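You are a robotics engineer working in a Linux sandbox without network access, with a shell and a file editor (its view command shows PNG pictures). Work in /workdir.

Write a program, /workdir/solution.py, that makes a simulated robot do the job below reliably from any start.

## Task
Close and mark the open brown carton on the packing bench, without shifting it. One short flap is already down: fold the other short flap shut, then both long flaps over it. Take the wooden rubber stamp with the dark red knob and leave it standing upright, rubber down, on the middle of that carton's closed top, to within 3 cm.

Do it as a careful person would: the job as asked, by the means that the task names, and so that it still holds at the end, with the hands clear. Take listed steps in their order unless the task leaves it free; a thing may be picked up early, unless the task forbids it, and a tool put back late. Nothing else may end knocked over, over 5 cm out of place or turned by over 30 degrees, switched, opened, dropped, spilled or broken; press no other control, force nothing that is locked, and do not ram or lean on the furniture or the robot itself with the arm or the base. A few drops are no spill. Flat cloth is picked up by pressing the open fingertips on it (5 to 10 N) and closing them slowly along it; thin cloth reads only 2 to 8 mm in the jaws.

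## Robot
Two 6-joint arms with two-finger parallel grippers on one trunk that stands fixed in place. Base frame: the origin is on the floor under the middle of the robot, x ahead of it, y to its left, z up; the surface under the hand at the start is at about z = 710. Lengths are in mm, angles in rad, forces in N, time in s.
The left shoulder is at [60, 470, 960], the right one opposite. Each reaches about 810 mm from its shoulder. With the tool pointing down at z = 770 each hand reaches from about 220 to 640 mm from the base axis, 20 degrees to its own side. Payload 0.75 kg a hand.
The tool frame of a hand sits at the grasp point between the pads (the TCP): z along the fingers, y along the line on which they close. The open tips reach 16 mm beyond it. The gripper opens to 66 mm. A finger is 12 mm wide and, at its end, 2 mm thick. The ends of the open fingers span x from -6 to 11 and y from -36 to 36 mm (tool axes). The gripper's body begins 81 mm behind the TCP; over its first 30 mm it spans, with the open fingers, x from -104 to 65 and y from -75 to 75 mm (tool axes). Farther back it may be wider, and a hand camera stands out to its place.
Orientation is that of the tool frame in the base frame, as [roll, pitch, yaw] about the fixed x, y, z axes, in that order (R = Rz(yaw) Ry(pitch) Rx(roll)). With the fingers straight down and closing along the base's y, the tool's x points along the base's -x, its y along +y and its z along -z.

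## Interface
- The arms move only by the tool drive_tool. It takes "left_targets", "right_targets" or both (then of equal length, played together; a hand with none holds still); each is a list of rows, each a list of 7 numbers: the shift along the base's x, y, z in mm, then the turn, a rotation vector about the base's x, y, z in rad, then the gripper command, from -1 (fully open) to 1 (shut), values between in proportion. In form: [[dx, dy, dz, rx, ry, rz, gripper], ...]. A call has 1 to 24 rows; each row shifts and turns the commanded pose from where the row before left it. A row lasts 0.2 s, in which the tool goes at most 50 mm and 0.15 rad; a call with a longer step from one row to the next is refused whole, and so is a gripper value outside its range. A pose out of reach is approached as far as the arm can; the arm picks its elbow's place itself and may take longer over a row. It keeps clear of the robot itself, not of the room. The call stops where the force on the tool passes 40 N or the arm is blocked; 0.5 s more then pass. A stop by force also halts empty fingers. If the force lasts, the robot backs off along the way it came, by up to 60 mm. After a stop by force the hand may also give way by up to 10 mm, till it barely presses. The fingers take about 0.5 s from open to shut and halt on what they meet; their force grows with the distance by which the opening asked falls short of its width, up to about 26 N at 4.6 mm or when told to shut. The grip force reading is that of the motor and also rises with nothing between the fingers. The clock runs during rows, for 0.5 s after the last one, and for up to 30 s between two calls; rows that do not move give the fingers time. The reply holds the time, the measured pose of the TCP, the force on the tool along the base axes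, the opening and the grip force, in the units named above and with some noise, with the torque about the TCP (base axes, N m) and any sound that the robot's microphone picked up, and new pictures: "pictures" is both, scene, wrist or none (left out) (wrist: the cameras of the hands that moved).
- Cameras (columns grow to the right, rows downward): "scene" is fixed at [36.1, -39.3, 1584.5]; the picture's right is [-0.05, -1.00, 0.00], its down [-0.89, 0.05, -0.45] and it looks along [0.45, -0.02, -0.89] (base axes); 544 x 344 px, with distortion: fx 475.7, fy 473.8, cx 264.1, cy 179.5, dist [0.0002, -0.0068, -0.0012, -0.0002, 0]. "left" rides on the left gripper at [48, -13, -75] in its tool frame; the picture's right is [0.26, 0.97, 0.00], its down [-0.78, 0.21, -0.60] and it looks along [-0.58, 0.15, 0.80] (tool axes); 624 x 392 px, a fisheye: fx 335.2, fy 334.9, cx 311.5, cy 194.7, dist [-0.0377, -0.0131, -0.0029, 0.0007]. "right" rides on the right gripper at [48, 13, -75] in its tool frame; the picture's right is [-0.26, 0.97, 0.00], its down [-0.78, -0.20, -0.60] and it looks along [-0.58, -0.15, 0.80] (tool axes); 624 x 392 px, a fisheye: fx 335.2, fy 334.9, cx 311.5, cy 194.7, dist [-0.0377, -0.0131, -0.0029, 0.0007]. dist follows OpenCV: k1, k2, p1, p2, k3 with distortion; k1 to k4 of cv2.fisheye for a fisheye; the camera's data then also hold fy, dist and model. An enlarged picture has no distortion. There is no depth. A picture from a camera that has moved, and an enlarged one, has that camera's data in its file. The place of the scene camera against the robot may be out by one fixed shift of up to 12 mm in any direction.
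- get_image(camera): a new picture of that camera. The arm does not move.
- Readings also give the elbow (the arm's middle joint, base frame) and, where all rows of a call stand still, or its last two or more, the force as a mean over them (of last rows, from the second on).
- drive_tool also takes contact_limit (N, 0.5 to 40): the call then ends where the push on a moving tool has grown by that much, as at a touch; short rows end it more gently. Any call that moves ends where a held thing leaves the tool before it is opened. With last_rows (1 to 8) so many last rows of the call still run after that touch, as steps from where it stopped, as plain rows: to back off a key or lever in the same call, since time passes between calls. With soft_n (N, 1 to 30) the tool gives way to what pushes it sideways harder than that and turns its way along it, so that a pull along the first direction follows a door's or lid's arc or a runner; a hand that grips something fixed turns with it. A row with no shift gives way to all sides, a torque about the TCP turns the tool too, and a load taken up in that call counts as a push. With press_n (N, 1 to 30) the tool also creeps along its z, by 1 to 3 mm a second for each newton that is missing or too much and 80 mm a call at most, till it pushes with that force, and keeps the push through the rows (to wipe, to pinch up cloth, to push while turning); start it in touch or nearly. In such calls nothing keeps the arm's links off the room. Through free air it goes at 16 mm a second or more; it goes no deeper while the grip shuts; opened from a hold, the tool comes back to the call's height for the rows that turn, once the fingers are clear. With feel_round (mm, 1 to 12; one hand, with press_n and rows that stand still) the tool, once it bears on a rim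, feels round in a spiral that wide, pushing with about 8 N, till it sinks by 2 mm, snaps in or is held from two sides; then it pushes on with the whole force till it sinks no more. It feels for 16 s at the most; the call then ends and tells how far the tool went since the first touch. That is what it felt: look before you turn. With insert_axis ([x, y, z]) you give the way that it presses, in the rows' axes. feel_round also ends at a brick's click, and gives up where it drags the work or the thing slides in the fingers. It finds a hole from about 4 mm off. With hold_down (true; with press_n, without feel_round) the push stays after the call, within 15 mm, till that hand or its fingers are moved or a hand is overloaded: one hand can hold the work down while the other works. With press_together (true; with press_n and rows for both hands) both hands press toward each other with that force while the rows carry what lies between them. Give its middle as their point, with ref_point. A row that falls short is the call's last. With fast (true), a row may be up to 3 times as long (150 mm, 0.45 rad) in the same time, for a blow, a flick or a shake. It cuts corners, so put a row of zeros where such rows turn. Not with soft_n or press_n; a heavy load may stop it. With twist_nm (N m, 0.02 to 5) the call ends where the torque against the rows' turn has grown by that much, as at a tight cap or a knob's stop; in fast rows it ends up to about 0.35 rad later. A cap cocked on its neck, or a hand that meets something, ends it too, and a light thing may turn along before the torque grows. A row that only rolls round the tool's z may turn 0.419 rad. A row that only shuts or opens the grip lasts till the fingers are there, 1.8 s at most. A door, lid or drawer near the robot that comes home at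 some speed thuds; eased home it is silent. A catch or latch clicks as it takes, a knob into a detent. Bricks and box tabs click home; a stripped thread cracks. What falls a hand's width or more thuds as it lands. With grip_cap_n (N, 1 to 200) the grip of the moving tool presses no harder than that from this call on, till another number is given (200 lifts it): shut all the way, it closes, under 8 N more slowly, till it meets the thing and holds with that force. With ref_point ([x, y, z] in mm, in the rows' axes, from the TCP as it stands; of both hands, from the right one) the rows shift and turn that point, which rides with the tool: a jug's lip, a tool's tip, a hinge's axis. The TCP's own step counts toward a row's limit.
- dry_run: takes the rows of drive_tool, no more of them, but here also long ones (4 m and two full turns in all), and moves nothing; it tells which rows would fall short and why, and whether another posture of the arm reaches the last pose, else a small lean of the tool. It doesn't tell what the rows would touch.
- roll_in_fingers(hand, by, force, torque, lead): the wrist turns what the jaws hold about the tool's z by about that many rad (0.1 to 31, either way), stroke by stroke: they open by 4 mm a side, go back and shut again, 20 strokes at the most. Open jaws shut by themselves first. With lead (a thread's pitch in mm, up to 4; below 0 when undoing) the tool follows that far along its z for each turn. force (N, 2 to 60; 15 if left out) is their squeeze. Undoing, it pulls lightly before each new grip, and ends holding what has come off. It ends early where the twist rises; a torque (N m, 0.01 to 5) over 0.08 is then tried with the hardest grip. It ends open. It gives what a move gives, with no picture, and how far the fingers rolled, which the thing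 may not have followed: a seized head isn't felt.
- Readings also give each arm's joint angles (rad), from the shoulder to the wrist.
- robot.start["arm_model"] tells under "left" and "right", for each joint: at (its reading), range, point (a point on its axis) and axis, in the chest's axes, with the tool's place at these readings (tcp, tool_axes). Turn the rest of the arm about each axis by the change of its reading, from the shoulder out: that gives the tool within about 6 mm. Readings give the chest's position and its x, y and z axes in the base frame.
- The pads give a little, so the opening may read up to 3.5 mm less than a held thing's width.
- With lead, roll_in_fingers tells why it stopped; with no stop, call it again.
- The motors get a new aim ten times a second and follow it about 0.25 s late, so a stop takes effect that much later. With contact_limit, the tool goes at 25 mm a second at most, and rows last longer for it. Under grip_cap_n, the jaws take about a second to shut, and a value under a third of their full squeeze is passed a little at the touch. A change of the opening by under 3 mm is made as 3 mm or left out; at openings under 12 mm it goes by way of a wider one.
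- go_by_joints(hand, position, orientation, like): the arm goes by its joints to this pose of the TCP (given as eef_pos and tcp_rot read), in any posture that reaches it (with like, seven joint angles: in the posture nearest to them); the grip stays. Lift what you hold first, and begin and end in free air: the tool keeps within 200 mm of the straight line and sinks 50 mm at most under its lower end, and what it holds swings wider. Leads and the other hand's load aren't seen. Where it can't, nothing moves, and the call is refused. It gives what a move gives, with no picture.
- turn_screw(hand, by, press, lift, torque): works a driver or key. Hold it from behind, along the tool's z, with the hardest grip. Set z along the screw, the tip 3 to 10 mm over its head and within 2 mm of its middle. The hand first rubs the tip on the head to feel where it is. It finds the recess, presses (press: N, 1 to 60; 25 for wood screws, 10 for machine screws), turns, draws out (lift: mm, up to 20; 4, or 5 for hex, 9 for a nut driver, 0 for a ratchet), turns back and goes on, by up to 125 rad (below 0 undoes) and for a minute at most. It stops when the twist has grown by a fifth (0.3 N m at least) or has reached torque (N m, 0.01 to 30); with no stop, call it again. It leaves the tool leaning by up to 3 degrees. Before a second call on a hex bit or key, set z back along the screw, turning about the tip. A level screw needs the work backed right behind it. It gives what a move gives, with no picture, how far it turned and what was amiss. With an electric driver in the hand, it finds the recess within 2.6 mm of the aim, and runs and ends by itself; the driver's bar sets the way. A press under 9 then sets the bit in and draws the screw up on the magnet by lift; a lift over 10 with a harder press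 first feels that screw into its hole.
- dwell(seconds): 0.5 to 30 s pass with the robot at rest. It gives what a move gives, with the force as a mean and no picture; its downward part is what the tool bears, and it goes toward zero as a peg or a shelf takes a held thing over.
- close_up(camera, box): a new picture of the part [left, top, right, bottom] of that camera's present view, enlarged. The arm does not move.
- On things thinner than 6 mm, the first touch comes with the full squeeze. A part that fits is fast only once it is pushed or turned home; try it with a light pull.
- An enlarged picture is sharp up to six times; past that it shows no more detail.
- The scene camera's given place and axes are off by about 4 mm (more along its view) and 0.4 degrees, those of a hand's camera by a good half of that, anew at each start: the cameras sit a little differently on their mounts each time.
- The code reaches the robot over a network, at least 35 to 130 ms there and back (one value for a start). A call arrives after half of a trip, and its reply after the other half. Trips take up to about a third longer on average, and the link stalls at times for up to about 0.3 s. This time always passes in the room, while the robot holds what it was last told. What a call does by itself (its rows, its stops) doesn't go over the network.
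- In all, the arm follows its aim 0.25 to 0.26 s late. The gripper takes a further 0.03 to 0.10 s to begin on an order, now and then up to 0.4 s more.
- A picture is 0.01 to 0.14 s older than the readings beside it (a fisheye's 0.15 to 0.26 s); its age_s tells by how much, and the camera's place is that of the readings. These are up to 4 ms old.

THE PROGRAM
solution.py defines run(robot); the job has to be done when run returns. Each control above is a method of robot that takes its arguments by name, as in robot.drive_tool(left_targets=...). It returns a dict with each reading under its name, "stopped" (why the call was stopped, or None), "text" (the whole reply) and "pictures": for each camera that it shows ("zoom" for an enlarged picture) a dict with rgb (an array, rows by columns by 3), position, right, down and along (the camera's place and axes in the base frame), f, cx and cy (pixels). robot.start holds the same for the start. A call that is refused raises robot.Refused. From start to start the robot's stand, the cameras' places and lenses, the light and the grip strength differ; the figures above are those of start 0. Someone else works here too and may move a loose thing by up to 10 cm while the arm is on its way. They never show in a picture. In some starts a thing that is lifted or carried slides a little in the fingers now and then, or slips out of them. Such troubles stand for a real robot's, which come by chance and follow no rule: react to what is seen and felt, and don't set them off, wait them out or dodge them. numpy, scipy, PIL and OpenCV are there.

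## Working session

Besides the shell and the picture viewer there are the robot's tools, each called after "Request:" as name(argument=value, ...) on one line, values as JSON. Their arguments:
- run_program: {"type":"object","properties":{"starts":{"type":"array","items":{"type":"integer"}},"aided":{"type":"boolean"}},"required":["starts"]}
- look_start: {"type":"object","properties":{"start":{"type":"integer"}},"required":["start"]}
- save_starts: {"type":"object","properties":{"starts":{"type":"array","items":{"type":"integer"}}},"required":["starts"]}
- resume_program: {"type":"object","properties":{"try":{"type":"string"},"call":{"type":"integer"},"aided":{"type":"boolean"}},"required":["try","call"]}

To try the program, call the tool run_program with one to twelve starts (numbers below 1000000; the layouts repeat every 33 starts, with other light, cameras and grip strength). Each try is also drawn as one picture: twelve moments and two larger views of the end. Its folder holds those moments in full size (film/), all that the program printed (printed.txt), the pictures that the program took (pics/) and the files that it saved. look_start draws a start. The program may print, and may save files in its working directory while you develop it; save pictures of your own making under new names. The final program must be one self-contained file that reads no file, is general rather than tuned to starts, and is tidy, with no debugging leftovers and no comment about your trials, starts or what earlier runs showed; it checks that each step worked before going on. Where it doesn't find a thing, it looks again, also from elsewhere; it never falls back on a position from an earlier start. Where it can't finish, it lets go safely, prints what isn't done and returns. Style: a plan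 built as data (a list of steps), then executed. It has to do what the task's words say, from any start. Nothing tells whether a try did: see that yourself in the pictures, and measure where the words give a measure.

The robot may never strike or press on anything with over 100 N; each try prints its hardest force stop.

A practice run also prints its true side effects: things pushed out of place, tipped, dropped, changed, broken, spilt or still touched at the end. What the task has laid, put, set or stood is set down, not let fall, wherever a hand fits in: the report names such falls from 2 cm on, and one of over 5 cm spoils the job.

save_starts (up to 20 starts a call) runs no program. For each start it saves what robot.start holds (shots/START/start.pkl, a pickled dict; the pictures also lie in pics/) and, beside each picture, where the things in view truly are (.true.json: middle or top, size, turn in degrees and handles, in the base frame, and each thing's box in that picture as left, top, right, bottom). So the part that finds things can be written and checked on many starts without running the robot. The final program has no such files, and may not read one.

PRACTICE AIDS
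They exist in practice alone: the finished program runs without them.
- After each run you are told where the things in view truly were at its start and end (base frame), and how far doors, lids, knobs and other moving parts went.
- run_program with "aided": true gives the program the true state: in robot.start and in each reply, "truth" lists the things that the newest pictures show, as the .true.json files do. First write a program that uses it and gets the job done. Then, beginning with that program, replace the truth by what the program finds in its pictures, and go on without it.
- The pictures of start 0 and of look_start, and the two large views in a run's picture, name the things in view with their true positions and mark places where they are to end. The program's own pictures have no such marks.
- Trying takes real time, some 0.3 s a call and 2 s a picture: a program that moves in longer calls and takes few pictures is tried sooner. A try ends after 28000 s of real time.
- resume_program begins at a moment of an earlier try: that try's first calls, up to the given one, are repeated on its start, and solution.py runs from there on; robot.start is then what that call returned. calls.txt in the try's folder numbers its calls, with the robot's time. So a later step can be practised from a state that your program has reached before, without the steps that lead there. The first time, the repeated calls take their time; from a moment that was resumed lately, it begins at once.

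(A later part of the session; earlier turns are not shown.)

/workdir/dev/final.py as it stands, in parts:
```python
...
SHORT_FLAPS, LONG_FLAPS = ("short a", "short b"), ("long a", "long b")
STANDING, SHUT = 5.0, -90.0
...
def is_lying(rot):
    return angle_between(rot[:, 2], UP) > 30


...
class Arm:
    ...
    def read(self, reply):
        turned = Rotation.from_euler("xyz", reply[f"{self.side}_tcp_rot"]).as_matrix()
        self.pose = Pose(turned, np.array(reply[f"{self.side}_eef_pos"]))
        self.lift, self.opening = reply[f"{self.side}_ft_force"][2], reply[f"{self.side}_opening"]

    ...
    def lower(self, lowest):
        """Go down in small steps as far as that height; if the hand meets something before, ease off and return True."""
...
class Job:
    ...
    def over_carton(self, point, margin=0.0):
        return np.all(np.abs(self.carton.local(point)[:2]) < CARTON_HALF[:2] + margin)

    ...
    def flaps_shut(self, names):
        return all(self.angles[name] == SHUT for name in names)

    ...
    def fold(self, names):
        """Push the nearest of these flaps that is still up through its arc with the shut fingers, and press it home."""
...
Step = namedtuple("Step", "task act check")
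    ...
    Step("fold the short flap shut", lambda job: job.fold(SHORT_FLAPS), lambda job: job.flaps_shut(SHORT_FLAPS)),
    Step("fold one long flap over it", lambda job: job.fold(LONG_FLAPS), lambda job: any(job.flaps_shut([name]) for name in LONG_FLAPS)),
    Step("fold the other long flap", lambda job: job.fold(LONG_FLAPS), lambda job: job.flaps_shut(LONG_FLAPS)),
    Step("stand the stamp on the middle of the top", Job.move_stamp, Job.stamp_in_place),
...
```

```bash
cd /workdir/dev && cat inject_drop.py && cat harness.py | head -80 && cat build.sh && grep -n "arm.lower(point" p4.py && ls /workdir /workdir/runs 2>/dev/null | tail -40
```

```text
# ---- dev: open the fingers once during the first carry
_drive, _INJ = Arm.drive, {}
def _drive_inj(self, rows):
    if 'k' not in _INJ:
        rng = np.random.default_rng(int(abs(self.robot.start['left_eef_pos'][0] * 977 + self.robot.start['right_eef_pos'][1] * 131)))
        _INJ['k'] = int(rng.choice([5, 8, 11, 14, 17, 20, 22, 24, 28, 34]))
        print('INJECT row', _INJ['k'])
    if self.holds() and _INJ['k'] > 0:
        if len(rows) >= _INJ['k']:
            k, _INJ['k'] = _INJ['k'], 0
            _drive(self, rows[:k] + [[0.0] * 6 + [0.0]] * 3)
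            _drive(self, [[0.0] * 6 + [1.0]] * 3)
            self.aim = self.pose
            raise Trouble('injected drop')
        _INJ['k'] -= len(rows)
    _drive(self, rows)
Arm.drive = _drive_inj


# ---- dev harness
import pickle, time, traceback
np.set_printoptions(precision=1, suppress=True, linewidth=220)
_LOG, _TXT, _TRUTH, _LAST = [], [], {}, {}
def _pr(*a): _TXT.append(' '.join(' '.join(str(x).split()) for x in a))
def _state():
    out = []
    for k, t in _TRUTH.items():
        if 'flap' in k: out.append('%s%.0f' % (k.split()[2][0], t['now']))
    c, s = _TRUTH.get('packing carton'), _TRUTH.get('rubber stamp')
    return ' '.join(sorted(out)) + (' C%s/%.0f' % (c['centre'][:2], c['yaw']) if c else '') + (' S%s/%.0f/%.0f' % (s['centre'], s['yaw'], s['tilt']) if s else '')
class _Proxy:
    def __init__(s, r): s.r, s.start, s.Refused = r, r.start, r.Refused; s.n = 0; s.note(r.start, 'start', {})
    def note(s, r, name, k):
        for t in r.get('truth') or []: _TRUTH[t['name']] = t
        if 'left_eef_pos' in r: _LAST.update({a: b for a, b in r.items() if a not in ('pictures', 'truth', 'text', 'arm_model')})
        if r.get('pictures'): _LOG.append(dict(pics=r['pictures'], truth=dict(_TRUTH), read=dict(_LAST), tag=_STACK[-1] if _STACK else '', n=s.n))
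        if name == 'drive_tool':
            h = 'left' if 'left_targets' in k else 'right'
            _pr('   #%d' % s.n, h[0], len(k[h + '_targets']), 't%.0f' % r['time'], np.array(r[h + '_eef_pos']), 'F', np.array(r[h + '_ft_force']), 'op', r[h + '_opening'], 'j', np.degrees(r[h + '_joint angles'][3:]).round(), (r['stopped'] or '').split(' (the')[0].replace('stopped in', 'STOP')[:70], _state(), *[l for l in r['text'].split('\n') if 'hear' in l or 'out of reach' in l])
        if name == 'dry_run' and 'short' in r['text']: _pr('dry', r['text'][:200])
        if name == 'go_by_joints': _pr('go_by_joints')
    def __getattr__(s, name):
        def call(**k):
            s.n += 1; r = getattr(s.r, name)(**k); s.note(r, name, k); return r
        return call
_STACK = []
def _show(v):
    if isinstance(v, Fit): return 'Fit(%s yaw %.0f tilt %.0f s%.2f m%.2f sh%.2f)' % (v.pose.pos, bearing(v.pose.rot[:, 0]), angle_between(v.pose.rot[:, 2], UP), v.score, v.match, v.share)
    if isinstance(v, Sighting): return _show(v.fit)
    if isinstance(v, Pose): return 'Pose(%s z%s)' % (v.pos, (v.rot[:, 2] * 100).round())
    if isinstance(v, Arm): return v.side
    if isinstance(v, np.ndarray) and v.shape == (3, 3): return 'R(yaw %.0f tilt %.0f lean %.0f)' % (bearing(-v[:, 0]), angle_between(v[:, 2], -UP), bearing(v[:, 2]))
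    if isinstance(v, tuple): return ' '.join(_show(x) for x in v)
    if isinstance(v, (View, Job, list, type({}.values()))): return ''
    return str(v)
def _trace(owner, name, args=True):
    f = owner[name] if isinstance(owner, dict) else getattr(owner, name)
    def g(*a, **k):
        _STACK.append(name)
        try: v = f(*a, **k)
        except Trouble as t: _pr(name, 'TROUBLE', t); raise
        finally: _STACK.pop()
        _pr(name, *([_show(x) for x in a if not isinstance(x, dict)] if args else []), '->', _show(v) if name != 'flap_misfit' else (v * 100).round()); return v
    if isinstance(owner, dict): owner[name] = g
    else: setattr(owner, name, staticmethod(g) if isinstance(owner.__dict__[name], staticmethod) else g)
for _n in 'sight_carton sight_stamp read_flaps stamp_miss confirm_carton choose_push choose_grasp take_stamp bring_down survey'.split(): _trace(Job, _n)
_trace(Arm, 'touches_near'); _trace(Arm, 'reaches', False)
for _n in ('fit_carton', 'fit_stamp'): _trace(globals(), _n, False)
_trace(globals(), 'flap_misfit')
_run = run
def run(robot):
    try: _run(_Proxy(robot))
    except Exception: print(traceback.format_exc())
    finally:
        pickle.dump(_LOG, open('log.pkl', 'wb')); open('rep.txt', 'w').write('\n'.join(_TXT) + '\n')
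#!/bin/bash
# build.sh [extra files]: solution.py = parts + extras
cd /workdir/dev; cat p1.py p2.py p3.py p4.py > final.py; cat final.py "$@" > ../solution.py; python3 -c "import sys; sys.path.insert(0,'/workdir'); import solution"; rm -rf /workdir/__pycache__
298:        arm.lower(point[2] + (-8 if is_lying(stamp.rot) else 1))
012_start122
013_start130
013_start131
013_start132
013_start133
013_start134
013_start135
013_start136
013_start137
013_start138
013_start139
014_start134
015_start122
015_start124
015_start125
015_start140
015_start141
015_start142
015_start143
015_start144
016_start200
016_start201
016_start202
016_start203
016_start204
016_start205
016_start206
016_start207
016_start208
016_start209
016_start210
016_start211
017_start142
017_start145
017_start146
017_start147
017_start148
017_start149
017_start150
017_start151
```

```bash
cd /workdir/dev && grep -n -A16 "take_stamp" ../runs/017_start146/rep.txt | head -5; grep -n "" ../runs/017_start146/rep.txt | awk 'NR>95' | cut -c1-230 | grep -n -i -B12 -A4 "^[0-9]*:take_stamp" | tail -60
```

```text
217:take_stamp  right R(yaw -30 tilt 48 lean 150) Pose([ 357.6 -198.8 780.8] z[ 3. -1. 100.]) -> Pose([ 363.9 -201.7 783.6] z[ -0. -2. 100.])
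218-#141 r 11 t160 [ 365.9 -202.8 924.5] F [ 0.9 0.1 -9. ] op 24.8 j [84. 37. 98. 49.]  b-90 f-90 l-90 r-90 C[420.0, 50.0]/-90 S[363.0, -197.0, 903.0]/-90/2
219-#142 r 1 t160 [ 366.6 -202.5 937. ] F [ 0. 0.9 -9.3] op 24.8 j [82. 37. 99. 50.]  b-90 f-90 l-90 r-90 C[420.0, 50.0]/-90 S[364.0, -197.0, 916.0]/-90/2
220-#143 r 19 t165 [417.6 23.3 950.6] F [-11.7 -13.8 1.8] op 32.6 j [ 76. 45. 44. 112.]  b-90 f-90 l-90 r-90 C[420.0, 50.0]/-90 S[390.0, 65.0, 858.0]/-151/88
221-#144 r 3 t166 [417.7 24.3 950.7] F [ -8.6 -10.7 0.8] op 0.0 j [ 76. 45. 44. 112.]  b-90 f-90 l-90 r-90 C[420.0, 50.0]/-90 S[390.0, 65.0, 858.0]/-151/88
110-205:#129 r 1 t147 [ 390.2 -219.2 820.9] F [ 3.4 -0.3 5.1] op 66.0 j [84. 35. 87. 39.]  b-90 f-90 l-90 r-90 C[420.0, 50.0]/-90 S[364.0, -198.0, 761.0]/-90/0
111-206:fit_stamp -> Fit([ 362. -202.7 784.2] yaw 5 tilt 1 s1.19 m0.71 sh1.00)
112-207:#131 r 4 t149 [ 363.5 -203.1 792.2] F [3. 0.8 4.6] op 66.0 j [89. 37. 81. 37.]  b-90 f-90 l-90 r-90 C[420.0, 50.0]/-90 S[364.0, -198.0, 761.0]/-90/0
113-208:#132 r 1 t150 [ 363.2 -203. 791.8] F [2.1 0.7 5.4] op 66.0 j [89. 37. 81. 37.]  b-90 f-90 l-90 r-90 C[420.0, 50.0]/-90 S[364.0, -198.0, 761.0]/-90/0
114-209:fit_stamp -> Fit([ 363.9 -201.7 783.6] yaw 6 tilt 1 s1.32 m0.82 sh1.00)
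115-210:#134 r 1 t151 [ 362.9 -203.1 790.7] F [-7.6 -3.3 4.6] op 66.0 j [89. 37. 81. 37.]  b-90 f-90 l-90 r-90 C[420.0, 50.0]/-90 S[364.0, -198.0, 761.0]/-90/0
116-211:#135 r 1 t152 [ 363.8 -202.4 789.6] F [-13.8 -5.5 4.4] op 66.0 j [89. 37. 81. 37.]  b-90 f-90 l-90 r-90 C[420.0, 50.0]/-90 S[364.0, -198.0, 761.0]/-90/0
117-212:#136 r 1 t152 [ 364.9 -201.9 791.2] F [-13.3 -4.7 4.4] op 66.0 j [88. 37. 81. 37.]  b-90 f-90 l-90 r-90 C[420.0, 50.0]/-90 S[364.0, -198.0, 761.0]/-90/0
118-213:#137 r 1 t153 [ 365. -202.5 790.2] F [-14.5 -5.3 5. ] op 66.0 j [88. 37. 81. 37.]  b-90 f-90 l-90 r-90 C[420.0, 50.0]/-90 S[364.0, -198.0, 761.0]/-90/0
119-214:#138 r 1 t154 [ 364.6 -202.5 787.6] F [-13.2 -6. 5.9] op 66.0 j [88. 37. 81. 37.]  b-90 f-90 l-90 r-90 C[420.0, 50.0]/-90 S[364.0, -198.0, 761.0]/-90/0
120-215:#139 r 1 t155 [ 364.5 -202.8 784.6] F [-12.5 -6. 5.9] op 66.0 j [88. 37. 81. 37.]  b-90 f-90 l-90 r-90 C[420.0, 50.0]/-90 S[364.0, -198.0, 761.0]/-90/0
121-216:#140 r 4 t157 [ 365.7 -202.5 784.1] F [-9.4 -4.7 5.5] op 24.8 j [88. 37. 81. 37.]  b-90 f-90 l-90 r-90 C[420.0, 50.0]/-90 S[365.0, -197.0, 762.0]/-90/0
122:217:take_stamp  right R(yaw -30 tilt 48 lean 150) Pose([ 357.6 -198.8 780.8] z[ 3. -1. 100.]) -> Pose([ 363.9 -201.7 783.6] z[ -0. -2. 100.])
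123-218:#141 r 11 t160 [ 365.9 -202.8 924.5] F [ 0.9 0.1 -9. ] op 24.8 j [84. 37. 98. 49.]  b-90 f-90 l-90 r-90 C[420.0, 50.0]/-90 S[363.0, -197.0, 903.0]/-90/2
124-219:#142 r 1 t160 [ 366.6 -202.5 937. ] F [ 0. 0.9 -9.3] op 24.8 j [82. 37. 99. 50.]  b-90 f-90 l-90 r-90 C[420.0, 50.0]/-90 S[364.0, -197.0, 916.0]/-90/2
125-220:#143 r 19 t165 [417.6 23.3 950.6] F [-11.7 -13.8 1.8] op 32.6 j [ 76. 45. 44. 112.]  b-90 f-90 l-90 r-90 C[420.0, 50.0]/-90 S[390.0, 65.0, 858.0]/-151/88
126-221:#144 r 3 t166 [417.7 24.3 950.7] F [ -8.6 -10.7 0.8] op 0.0 j [ 76. 45. 44. 112.]  b-90 f-90 l-90 r-90 C[420.0, 50.0]/-90 S[390.0, 65.0, 858.0]/-151/88
--
174-269:#175 l 1 t200 [377.1 100.4 873.5] F [-10.8 11.7 0. ] op 66.0 j [96. -5. 46. -9.]  b-90 f-90 l-90 r-90 C[420.0, 50.0]/-90 S[390.0, 65.0, 858.0]/-151/88
175-270:#176 l 1 t201 [379.8 96.6 876.5] F [-10.9 13. 0.3] op 66.0 j [95. -5. 47. -9.]  b-90 f-90 l-90 r-90 C[420.0, 50.0]/-90 S[390.0, 65.0, 858.0]/-151/88
176-271:#177 l 1 t202 [379.8 96.3 875. ] F [-4.5 7.7 3.7] op 66.0 j [94. -5. 47. -9.]  b-90 f-90 l-90 r-90 C[420.0, 50.0]/-90 S[390.0, 65.0, 858.0]/-151/88
177-272:#178 l 1 t203 [380.7 95.2 874.2] F [0.8 0.3 5.4] op 66.0 j [94. -5. 46. -9.]  b-90 f-90 l-90 r-90 C[420.0, 50.0]/-90 S[390.0, 65.0, 858.0]/-151/88
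178-273:#179 l 1 t204 [381.1 94.5 871.1] F [-0.5 0.4 5.6] op 66.0 j [94. -5. 46. -9.]  b-90 f-90 l-90 r-90 C[420.0, 50.0]/-90 S[390.0, 65.0, 858.0]/-151/88
179-274:#180 l 1 t204 [381.7 93.9 868.7] F [ 1.3 -0.2 5.6] op 66.0 j [94. -5. 45. -9.]  b-90 f-90 l-90 r-90 C[420.0, 50.0]/-90 S[390.0, 65.0, 858.0]/-151/88
180-275:#181 l 1 t205 [381.9 93.2 865.9] F [ 2. -2.3 6.2] op 66.0 j [94. -5. 45. -9.]  b-90 f-90 l-90 r-90 C[420.0, 50.0]/-90 S[390.0, 65.0, 858.0]/-151/88
181-276:#182 l 1 t206 [381.8 92.7 862.4] F [ 2.3 -1.7 6.1] op 66.0 j [95. -5. 45. -9.]  b-90 f-90 l-90 r-90 C[420.0, 50.0]/-90 S[390.0, 65.0, 858.0]/-151/88
182-277:#183 l 1 t207 [381.2 93.1 859. ] F [ 1.1 -0.2 5.4] op 66.0 j [95. -6. 44. -9.]  b-90 f-90 l-90 r-90 C[420.0, 50.0]/-90 S[390.0, 65.0, 858.0]/-151/88
183-278:#184 l 1 t208 [381.4 93. 856.4] F [ 3.3 -2.9 5.8] op 66.0 j [95. -6. 44. -9.]  b-90 f-90 l-90 r-90 C[420.0, 50.0]/-90 S[390.0, 65.0, 858.0]/-151/88
184-279:#185 l 1 t209 [381.6 93. 854.4] F [ 3.2 -2.2 7.7] op 66.0 j [95. -6. 43. -9.]  b-90 f-90 l-90 r-90 C[420.0, 50.0]/-90 S[390.0, 65.0, 858.0]/-151/88
185-280:#186 l 4 t210 [381.7 90.1 857. ] F [ 1.6 -1.6 8.6] op 25.5 j [95. -6. 43. -9.]  b-90 f-90 l-90 r-90 C[432.0, 49.0]/-83 S[396.0, 59.0, 859.0]/-140/90
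186:281:take_stamp  left R(yaw -64 tilt 16 lean -33) Pose([371.3 86.9 856.5] z[-47. 88. -0.]) -> Pose([380.2 95.4 856. ] z[-49. 87. 2.])
187-282:#187 l 7 t212 [378.6 95. 920.4] F [-0.8 -0.1 -8.9] op 25.5 j [ 89. -5. 57. -10.]  b-90 f-90 l-90 r-90 C[432.0, 49.0]/-83 S[394.0, 65.0, 921.0]/-139/88
188-283:#188 l 1 t213 [379. 94.7 936.7] F [ 0.4 -0.3 -8.9] op 26.2 j [ 87. -5. 60. -10.]  b-90 f-90 l-90 r-90 C[432.0, 49.0]/-83 S[409.0, 73.0, 883.0]/-131/15
189-284:#189 l 20 t214 [380.7 94.9 942.1] F [ 1. -3.5 0.6] op 0.0 j [ 86. -5. 61. -11.] STOP row 1 (left hand): the held thing left the tool; the commanded po b-90 f-90 l-90 r-90 C[432.0, 49.0]/-83 S[401.0, 80.0, 881.0]/-131/0
190-285:#190 l 8 t217 [ 371.4 103.5 1010.5] F [ 0.2 0.8 -9.2] op 0.0 j [ 78. -5. 74. -11.]  b-90 f-90 l-90 r-90 C[432.0, 49.0]/-83 S[401.0, 80.0, 881.0]/-131/0
--
215-310:choose_grasp  Pose([393.1 81.1 908. ] z[ 2. 0. 100.])  -> left R(yaw -10 tilt 20 lean -10) R(yaw -40 tilt 20 lean -40) R(yaw 150 tilt 180 lean 0)
216-311:reaches -> True
217-312:#203 l 15 t232 [ 313.6 97.6 1000.5] F [-6.3 13.4 -3.3] op 66.0 j [ 90. -18. 69. 58.]  b-90 f-90 l-90 r-90 C[432.0, 49.0]/-83 S[401.0, 80.0, 881.0]/-131/0
218-313:fit_stamp -> Fit([401.6 91.8 899.1] yaw 142 tilt 4 s0.85 m0.52 sh1.00)
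219-314:fit_stamp -> Fit([403.7 92.7 897.4] yaw 141 tilt 4 s0.87 m0.57 sh1.00)
220-315:#205 l 8 t235 [386.5 94.8 946.3] F [-10.6 14.1 -0.9] op 66.0 j [ 86. -17. 61. 52.]  b-90 f-90 l-90 r-90 C[432.0, 49.0]/-83 S[401.0, 80.0, 881.0]/-131/0
221-316:#206 l 1 t236 [387. 94.7 946.2] F [-10.2 12.5 -0.7] op 66.0 j [ 86. -17. 61. 52.]  b-90 f-90 l-90 r-90 C[432.0, 49.0]/-83 S[401.0, 80.0, 881.0]/-131/0
222-317:fit_stamp -> Fit([404.2 87.9 897.5] yaw 141 tilt 4 s0.79 m0.51 sh0.87)
223-318:#208 l 4 t237 [401.3 87.4 904.9] F [-9.7 13.3 1.3] op 66.0 j [ 86. -17. 56. 52.]  b-90 f-90 l-90 r-90 C[432.0, 49.0]/-83 S[401.0, 80.0, 881.0]/-131/0
224-319:#209 l 1 t238 [401.8 87.3 904.6] F [-10. 11.9 0.5] op 66.0 j [ 86. -17. 56. 52.]  b-90 f-90 l-90 r-90 C[432.0, 49.0]/-83 S[401.0, 80.0, 881.0]/-131/0
225-320:fit_stamp -> Fit([403.7 88. 902. ] yaw 141 tilt 5 s0.85 m0.48 sh0.94)
226-321:#211 l 4 t240 [404.5 86.8 905.2] F [-3.5 5.5 1.4] op 26.2 j [ 86. -18. 55. 53.]  b-90 f-90 l-90 r-90 C[432.0, 49.0]/-83 S[403.0, 78.0, 882.0]/-131/1
227:322:take_stamp  left R(yaw -10 tilt 20 lean -10) Pose([393.1 81.1 908. ] z[ 2. 0. 100.]) -> Pose([403.7 88. 902. ] z[ 8. -2. 100.])
228-323:#212 l 3 t242 [403. 88.2 919.8] F [-0.3 0.7 -8.5] op 25.8 j [ 83. -17. 60. 50.]  b-90 f-90 l-90 r-90 C[432.0, 49.0]/-83 S[401.0, 80.0, 896.0]/-131/1
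229-324:#213 l 1 t242 [404.1 87.1 938.8] F [-0.8 0.6 -8.7] op 25.8 j [ 80. -16. 63. 49.]  b-90 f-90 l-90 r-90 C[432.0, 49.0]/-83 S[402.0, 79.0, 915.0]/-131/1
230-325:#214 l 7 t244 [433.5 56.2 956.4] F [-8. 7.8 -0.6] op 25.8 j [72. -4. 61. 11.]  b-90 f-90 l-90 r-90 C[432.0, 49.0]/-83 S[432.0, 48.0, 933.0]/-161/1
231-326:confirm_carton  left 40 -> None
```

```bash
cd /workdir/dev && python3 - <<'E'
s=open('p4.py').read()
old="""        arm.lower(point[2] + (-8 if is_lying(stamp.rot) else 1))
"""
new="""        lies_on_bench = is_lying(stamp.rot) and not self.over_carton(stamp.pos)
        arm.lower(point[2] + (-8 if lies_on_bench else 1))
"""
assert old in s
s=s.replace(old,new)
old='''    Step("fold one long flap over it", lambda job: job.fold(LONG_FLAPS), lambda job: any(job.flaps_shut([name]) for name in LONG_FLAPS)),
'''
new='''    Step("fold one long flap over it", lambda job: job.fold(LONG_FLAPS), lambda job: SHUT in map(job.angles.get, LONG_FLAPS)),
'''
assert old in s
s=s.replace(old,new)
open('p4.py','w').write(s)
E
./build.sh harness.py inject_drop.py; awk 'length>130{print FILENAME": "FNR": "length}' final.py; python3 -m pyflakes final.py 2>&1 | head
```

```text
python3.13: No module named pyflakes
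```

Request:
run_program(starts=[146,149,150], aided=true)

```text
start 146: the program ran to its end; ended at 238 s after 204 calls; force stops 0; side effects: none; picture: runs/018_start146/film.png
truly, at the start (base frame, mm): packing carton right flap middle [420.0, -34.0, 866.0], turned to 5.0 degrees (shut -90.0, open 60.0); packing carton back flap middle [479.0, 50.0, 870.0], turned to 4.0 degrees (shut -90.0, open 60.0); packing carton front flap middle [360.0, 50.0, 870.0], turned to 6.0 degrees (shut -90.0, open 60.0); rubber stamp middle [364.0, -198.0, 761.0], turned -90.0 degrees; packing carton middle [420.0, 50.0, 773.0], turned -90.0 degrees; packing carton left flap middle [420.0, 103.0, 837.0], turned to -90.0 degrees (shut -90.0, open 60.0); ink pad middle [400.0, -198.0, 718.0], turned -90.0 degrees; jar candle middle [420.0, 50.0, 761.0], turned -90.0 degrees
truly, at the end (base frame, mm): packing carton right flap middle [421.0, -4.0, 837.0], turned to -90.0 degrees (shut -90.0, open 60.0); packing carton back flap middle [450.0, 50.0, 842.0], turned to -90.0 degrees (shut -90.0, open 60.0); packing carton front flap middle [392.0, 50.0, 842.0], turned to -90.0 degrees (shut -90.0, open 60.0); rubber stamp middle [421.0, 46.0, 881.0], turned 117.0 degrees; packing carton middle [421.0, 50.0, 773.0], turned -90.0 degrees; packing carton left flap middle [421.0, 103.0, 837.0], turned to -90.0 degrees (shut -90.0, open 60.0); ink pad middle [400.0, -198.0, 718.0], turned -90.0 degrees
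truly, parts that move: packing carton right flap turns from -90 (shut) to 60 (open) degrees: 5 at the start, -90 to 5 on the way, -90 at the end; packing carton back flap turns from -90 (shut) to 60 (open) degrees: 4 at the start, -90 to 4.1 on the way, -90 at the end; packing carton front flap turns from -90 (shut) to 60 (open) degrees: 6 at the start, -90 to 6 on the way, -90 at the end; packing carton left flap turns from -90 (shut) to 60 (open) degrees: -90 at the start, -90 to -90 on the way, -90 at the end
INJECT row 28
Setback: injected drop
The carton is shut, and the stamp stands 5 mm from the middle of its top.

start 149: the program ran to its end; ended at 213 s after 198 calls; force stops 0; side effects: none; picture: runs/018_start149/film.png
truly, at the start (base frame, mm): packing carton right flap middle [420.0, -35.0, 866.0], turned to 5.0 degrees (shut -90.0, open 60.0); packing carton back flap middle [479.0, 50.0, 870.0], turned to 4.0 degrees (shut -90.0, open 60.0); packing carton front flap middle [360.0, 50.0, 870.0], turned to 6.0 degrees (shut -90.0, open 60.0); rubber stamp middle [364.0, -198.0, 761.0], turned -90.0 degrees; packing carton middle [420.0, 50.0, 773.0], turned -90.0 degrees; packing carton left flap middle [420.0, 103.0, 837.0], turned to -90.0 degrees (shut -90.0, open 60.0); jar candle middle [420.0, 50.0, 761.0], turned -90.0 degrees; ink pad middle [400.0, -198.0, 718.0], turned -90.0 degrees
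truly, at the end (base frame, mm): packing carton right flap middle [420.0, -2.0, 837.0], turned to -90.0 degrees (shut -90.0, open 60.0); packing carton back flap middle [449.0, 52.0, 842.0], turned to -90.0 degrees (shut -90.0, open 60.0); packing carton front flap middle [391.0, 52.0, 842.0], turned to -90.0 degrees (shut -90.0, open 60.0); rubber stamp middle [425.0, 60.0, 881.0], turned 152.0 degrees; packing carton middle [420.0, 52.0, 773.0], turned -90.0 degrees; packing carton left flap middle [420.0, 105.0, 837.0], turned to -90.0 degrees (shut -90.0, open 60.0); ink pad middle [400.0, -198.0, 718.0], turned -90.0 degrees
truly, parts that move: packing carton right flap turns from -90 (shut) to 60 (open) degrees: 5 at the start, -90 to 5 on the way, -90 at the end; packing carton back flap turns from -90 (shut) to 60 (open) degrees: 4 at the start, -90 to 4.1 on the way, -90 at the end; packing carton front flap turns from -90 (shut) to 60 (open) degrees: 6 at the start, -90 to 6 on the way, -90 at the end; packing carton left flap turns from -90 (shut) to 60 (open) degrees: -90 at the start, -90 to -90 on the way, -90 at the end; sheet end turns from -120 (shut) to 120 (open) degrees: 0 at the start, 0 to 0 on the way, 0 at the end
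INJECT row 20
Setback: injected drop
The carton is shut, and the stamp stands 11 mm from the middle of its top.

start 150: the program ran to its end; ended at 296 s after 282 calls; force stops 0; side effects: none; picture: runs/018_start150/film.png
truly, at the start (base frame, mm): packing carton right flap middle [420.0, -85.0, 866.0], turned to 5.0 degrees (shut -90.0, open 60.0); packing carton back flap middle [479.0, 0.0, 870.0], turned to 4.0 degrees (shut -90.0, open 60.0); packing carton front flap middle [360.0, 0.0, 870.0], turned to 6.0 degrees (shut -90.0, open 60.0); rubber stamp middle [364.0, -248.0, 761.0], turned -90.0 degrees; packing carton middle [420.0, 0.0, 773.0], turned -90.0 degrees; packing carton left flap middle [420.0, 53.0, 837.0], turned to -90.0 degrees (shut -90.0, open 60.0); jar candle middle [420.0, 0.0, 761.0], turned -90.0 degrees; ink pad middle [400.0, -248.0, 718.0], turned -90.0 degrees
truly, at the end (base frame, mm): packing carton right flap middle [420.0, -52.0, 837.0], turned to -90.0 degrees (shut -90.0, open 60.0); packing carton back flap middle [449.0, 1.0, 842.0], turned to -90.0 degrees (shut -90.0, open 60.0); packing carton front flap middle [391.0, 1.0, 842.0], turned to -90.0 degrees (shut -90.0, open 60.0); rubber stamp middle [420.0, 6.0, 881.0], turned -94.0 degrees; packing carton middle [420.0, 1.0, 773.0], turned -90.0 degrees; ink pad middle [400.0, -246.0, 718.0], turned -90.0 degrees; packing carton left flap middle [420.0, 55.0, 837.0], turned to -90.0 degrees (shut -90.0, open 60.0); dispatch card middle [480.0, 550.0, 710.0], turned -87.0 degrees
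truly, parts that move: packing carton right flap turns from -90 (shut) to 60 (open) degrees: 5 at the start, -90 to 5 on the way, -90 at the end; packing carton back flap turns from -90 (shut) to 60 (open) degrees: 4 at the start, -90 to 4.1 on the way, -90 at the end; packing carton front flap turns from -90 (shut) to 60 (open) degrees: 6 at the start, -90 to 6 on the way, -90 at the end; packing carton left flap turns from -90 (shut) to 60 (open) degrees: -90 at the start, -90 to -90 on the way, -90 at the end
INJECT row 8
Setback: injected drop
Setback: the stamp is not where it was
The carton is shut, and the stamp stands 4 mm from the middle of its top.
```

```bash
cd /workdir/dev && ./build.sh && cmp final.py ../solution.py && python3 - <<'E'
import ast,re,collections
src=open('/workdir/solution.py').read()
t=ast.parse(src)
defs=set()
for n in ast.walk(t):
    if isinstance(n,(ast.FunctionDef,ast.ClassDef)): defs.add(n.name)
    if isinstance(n,ast.Name) and isinstance(n.ctx,ast.Store): defs.add(n.id)
    if isinstance(n,ast.Attribute) and isinstance(n.ctx,ast.Store): defs.add(n.attr)
    if isinstance(n,ast.alias): defs.add(n.asname or n.name)
    if isinstance(n,ast.arg): defs.add(n.arg)
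loads=collections.Counter()
for n in ast.walk(t):
    if isinstance(n,ast.Name) and isinstance(n.ctx,ast.Load): loads[n.id]+=1
    if isinstance(n,ast.Attribute) and isinstance(n.ctx,ast.Load): loads[n.attr]+=1
print('unused:',[d for d in defs if not loads[d]])
print('max len',max(map(len,src.split('\n'))), repr(src[-60:]))
print([l for l in src.split('\n') if re.search(r'open\(|truth|pickle|trial|debug|start \d',l)])
E
```

```text
unused: ['__init__', 'run', '_']
max len 130 'linalg.norm(job.miss):.0f} mm from the middle of its top.")\n'
['    mean, spread, trials = np.zeros(9), np.eye(9), 1200', '            steps = rng.multivariate_normal(mean, spread, trials)', '            mean, trials = best.mean(0), 300']
```

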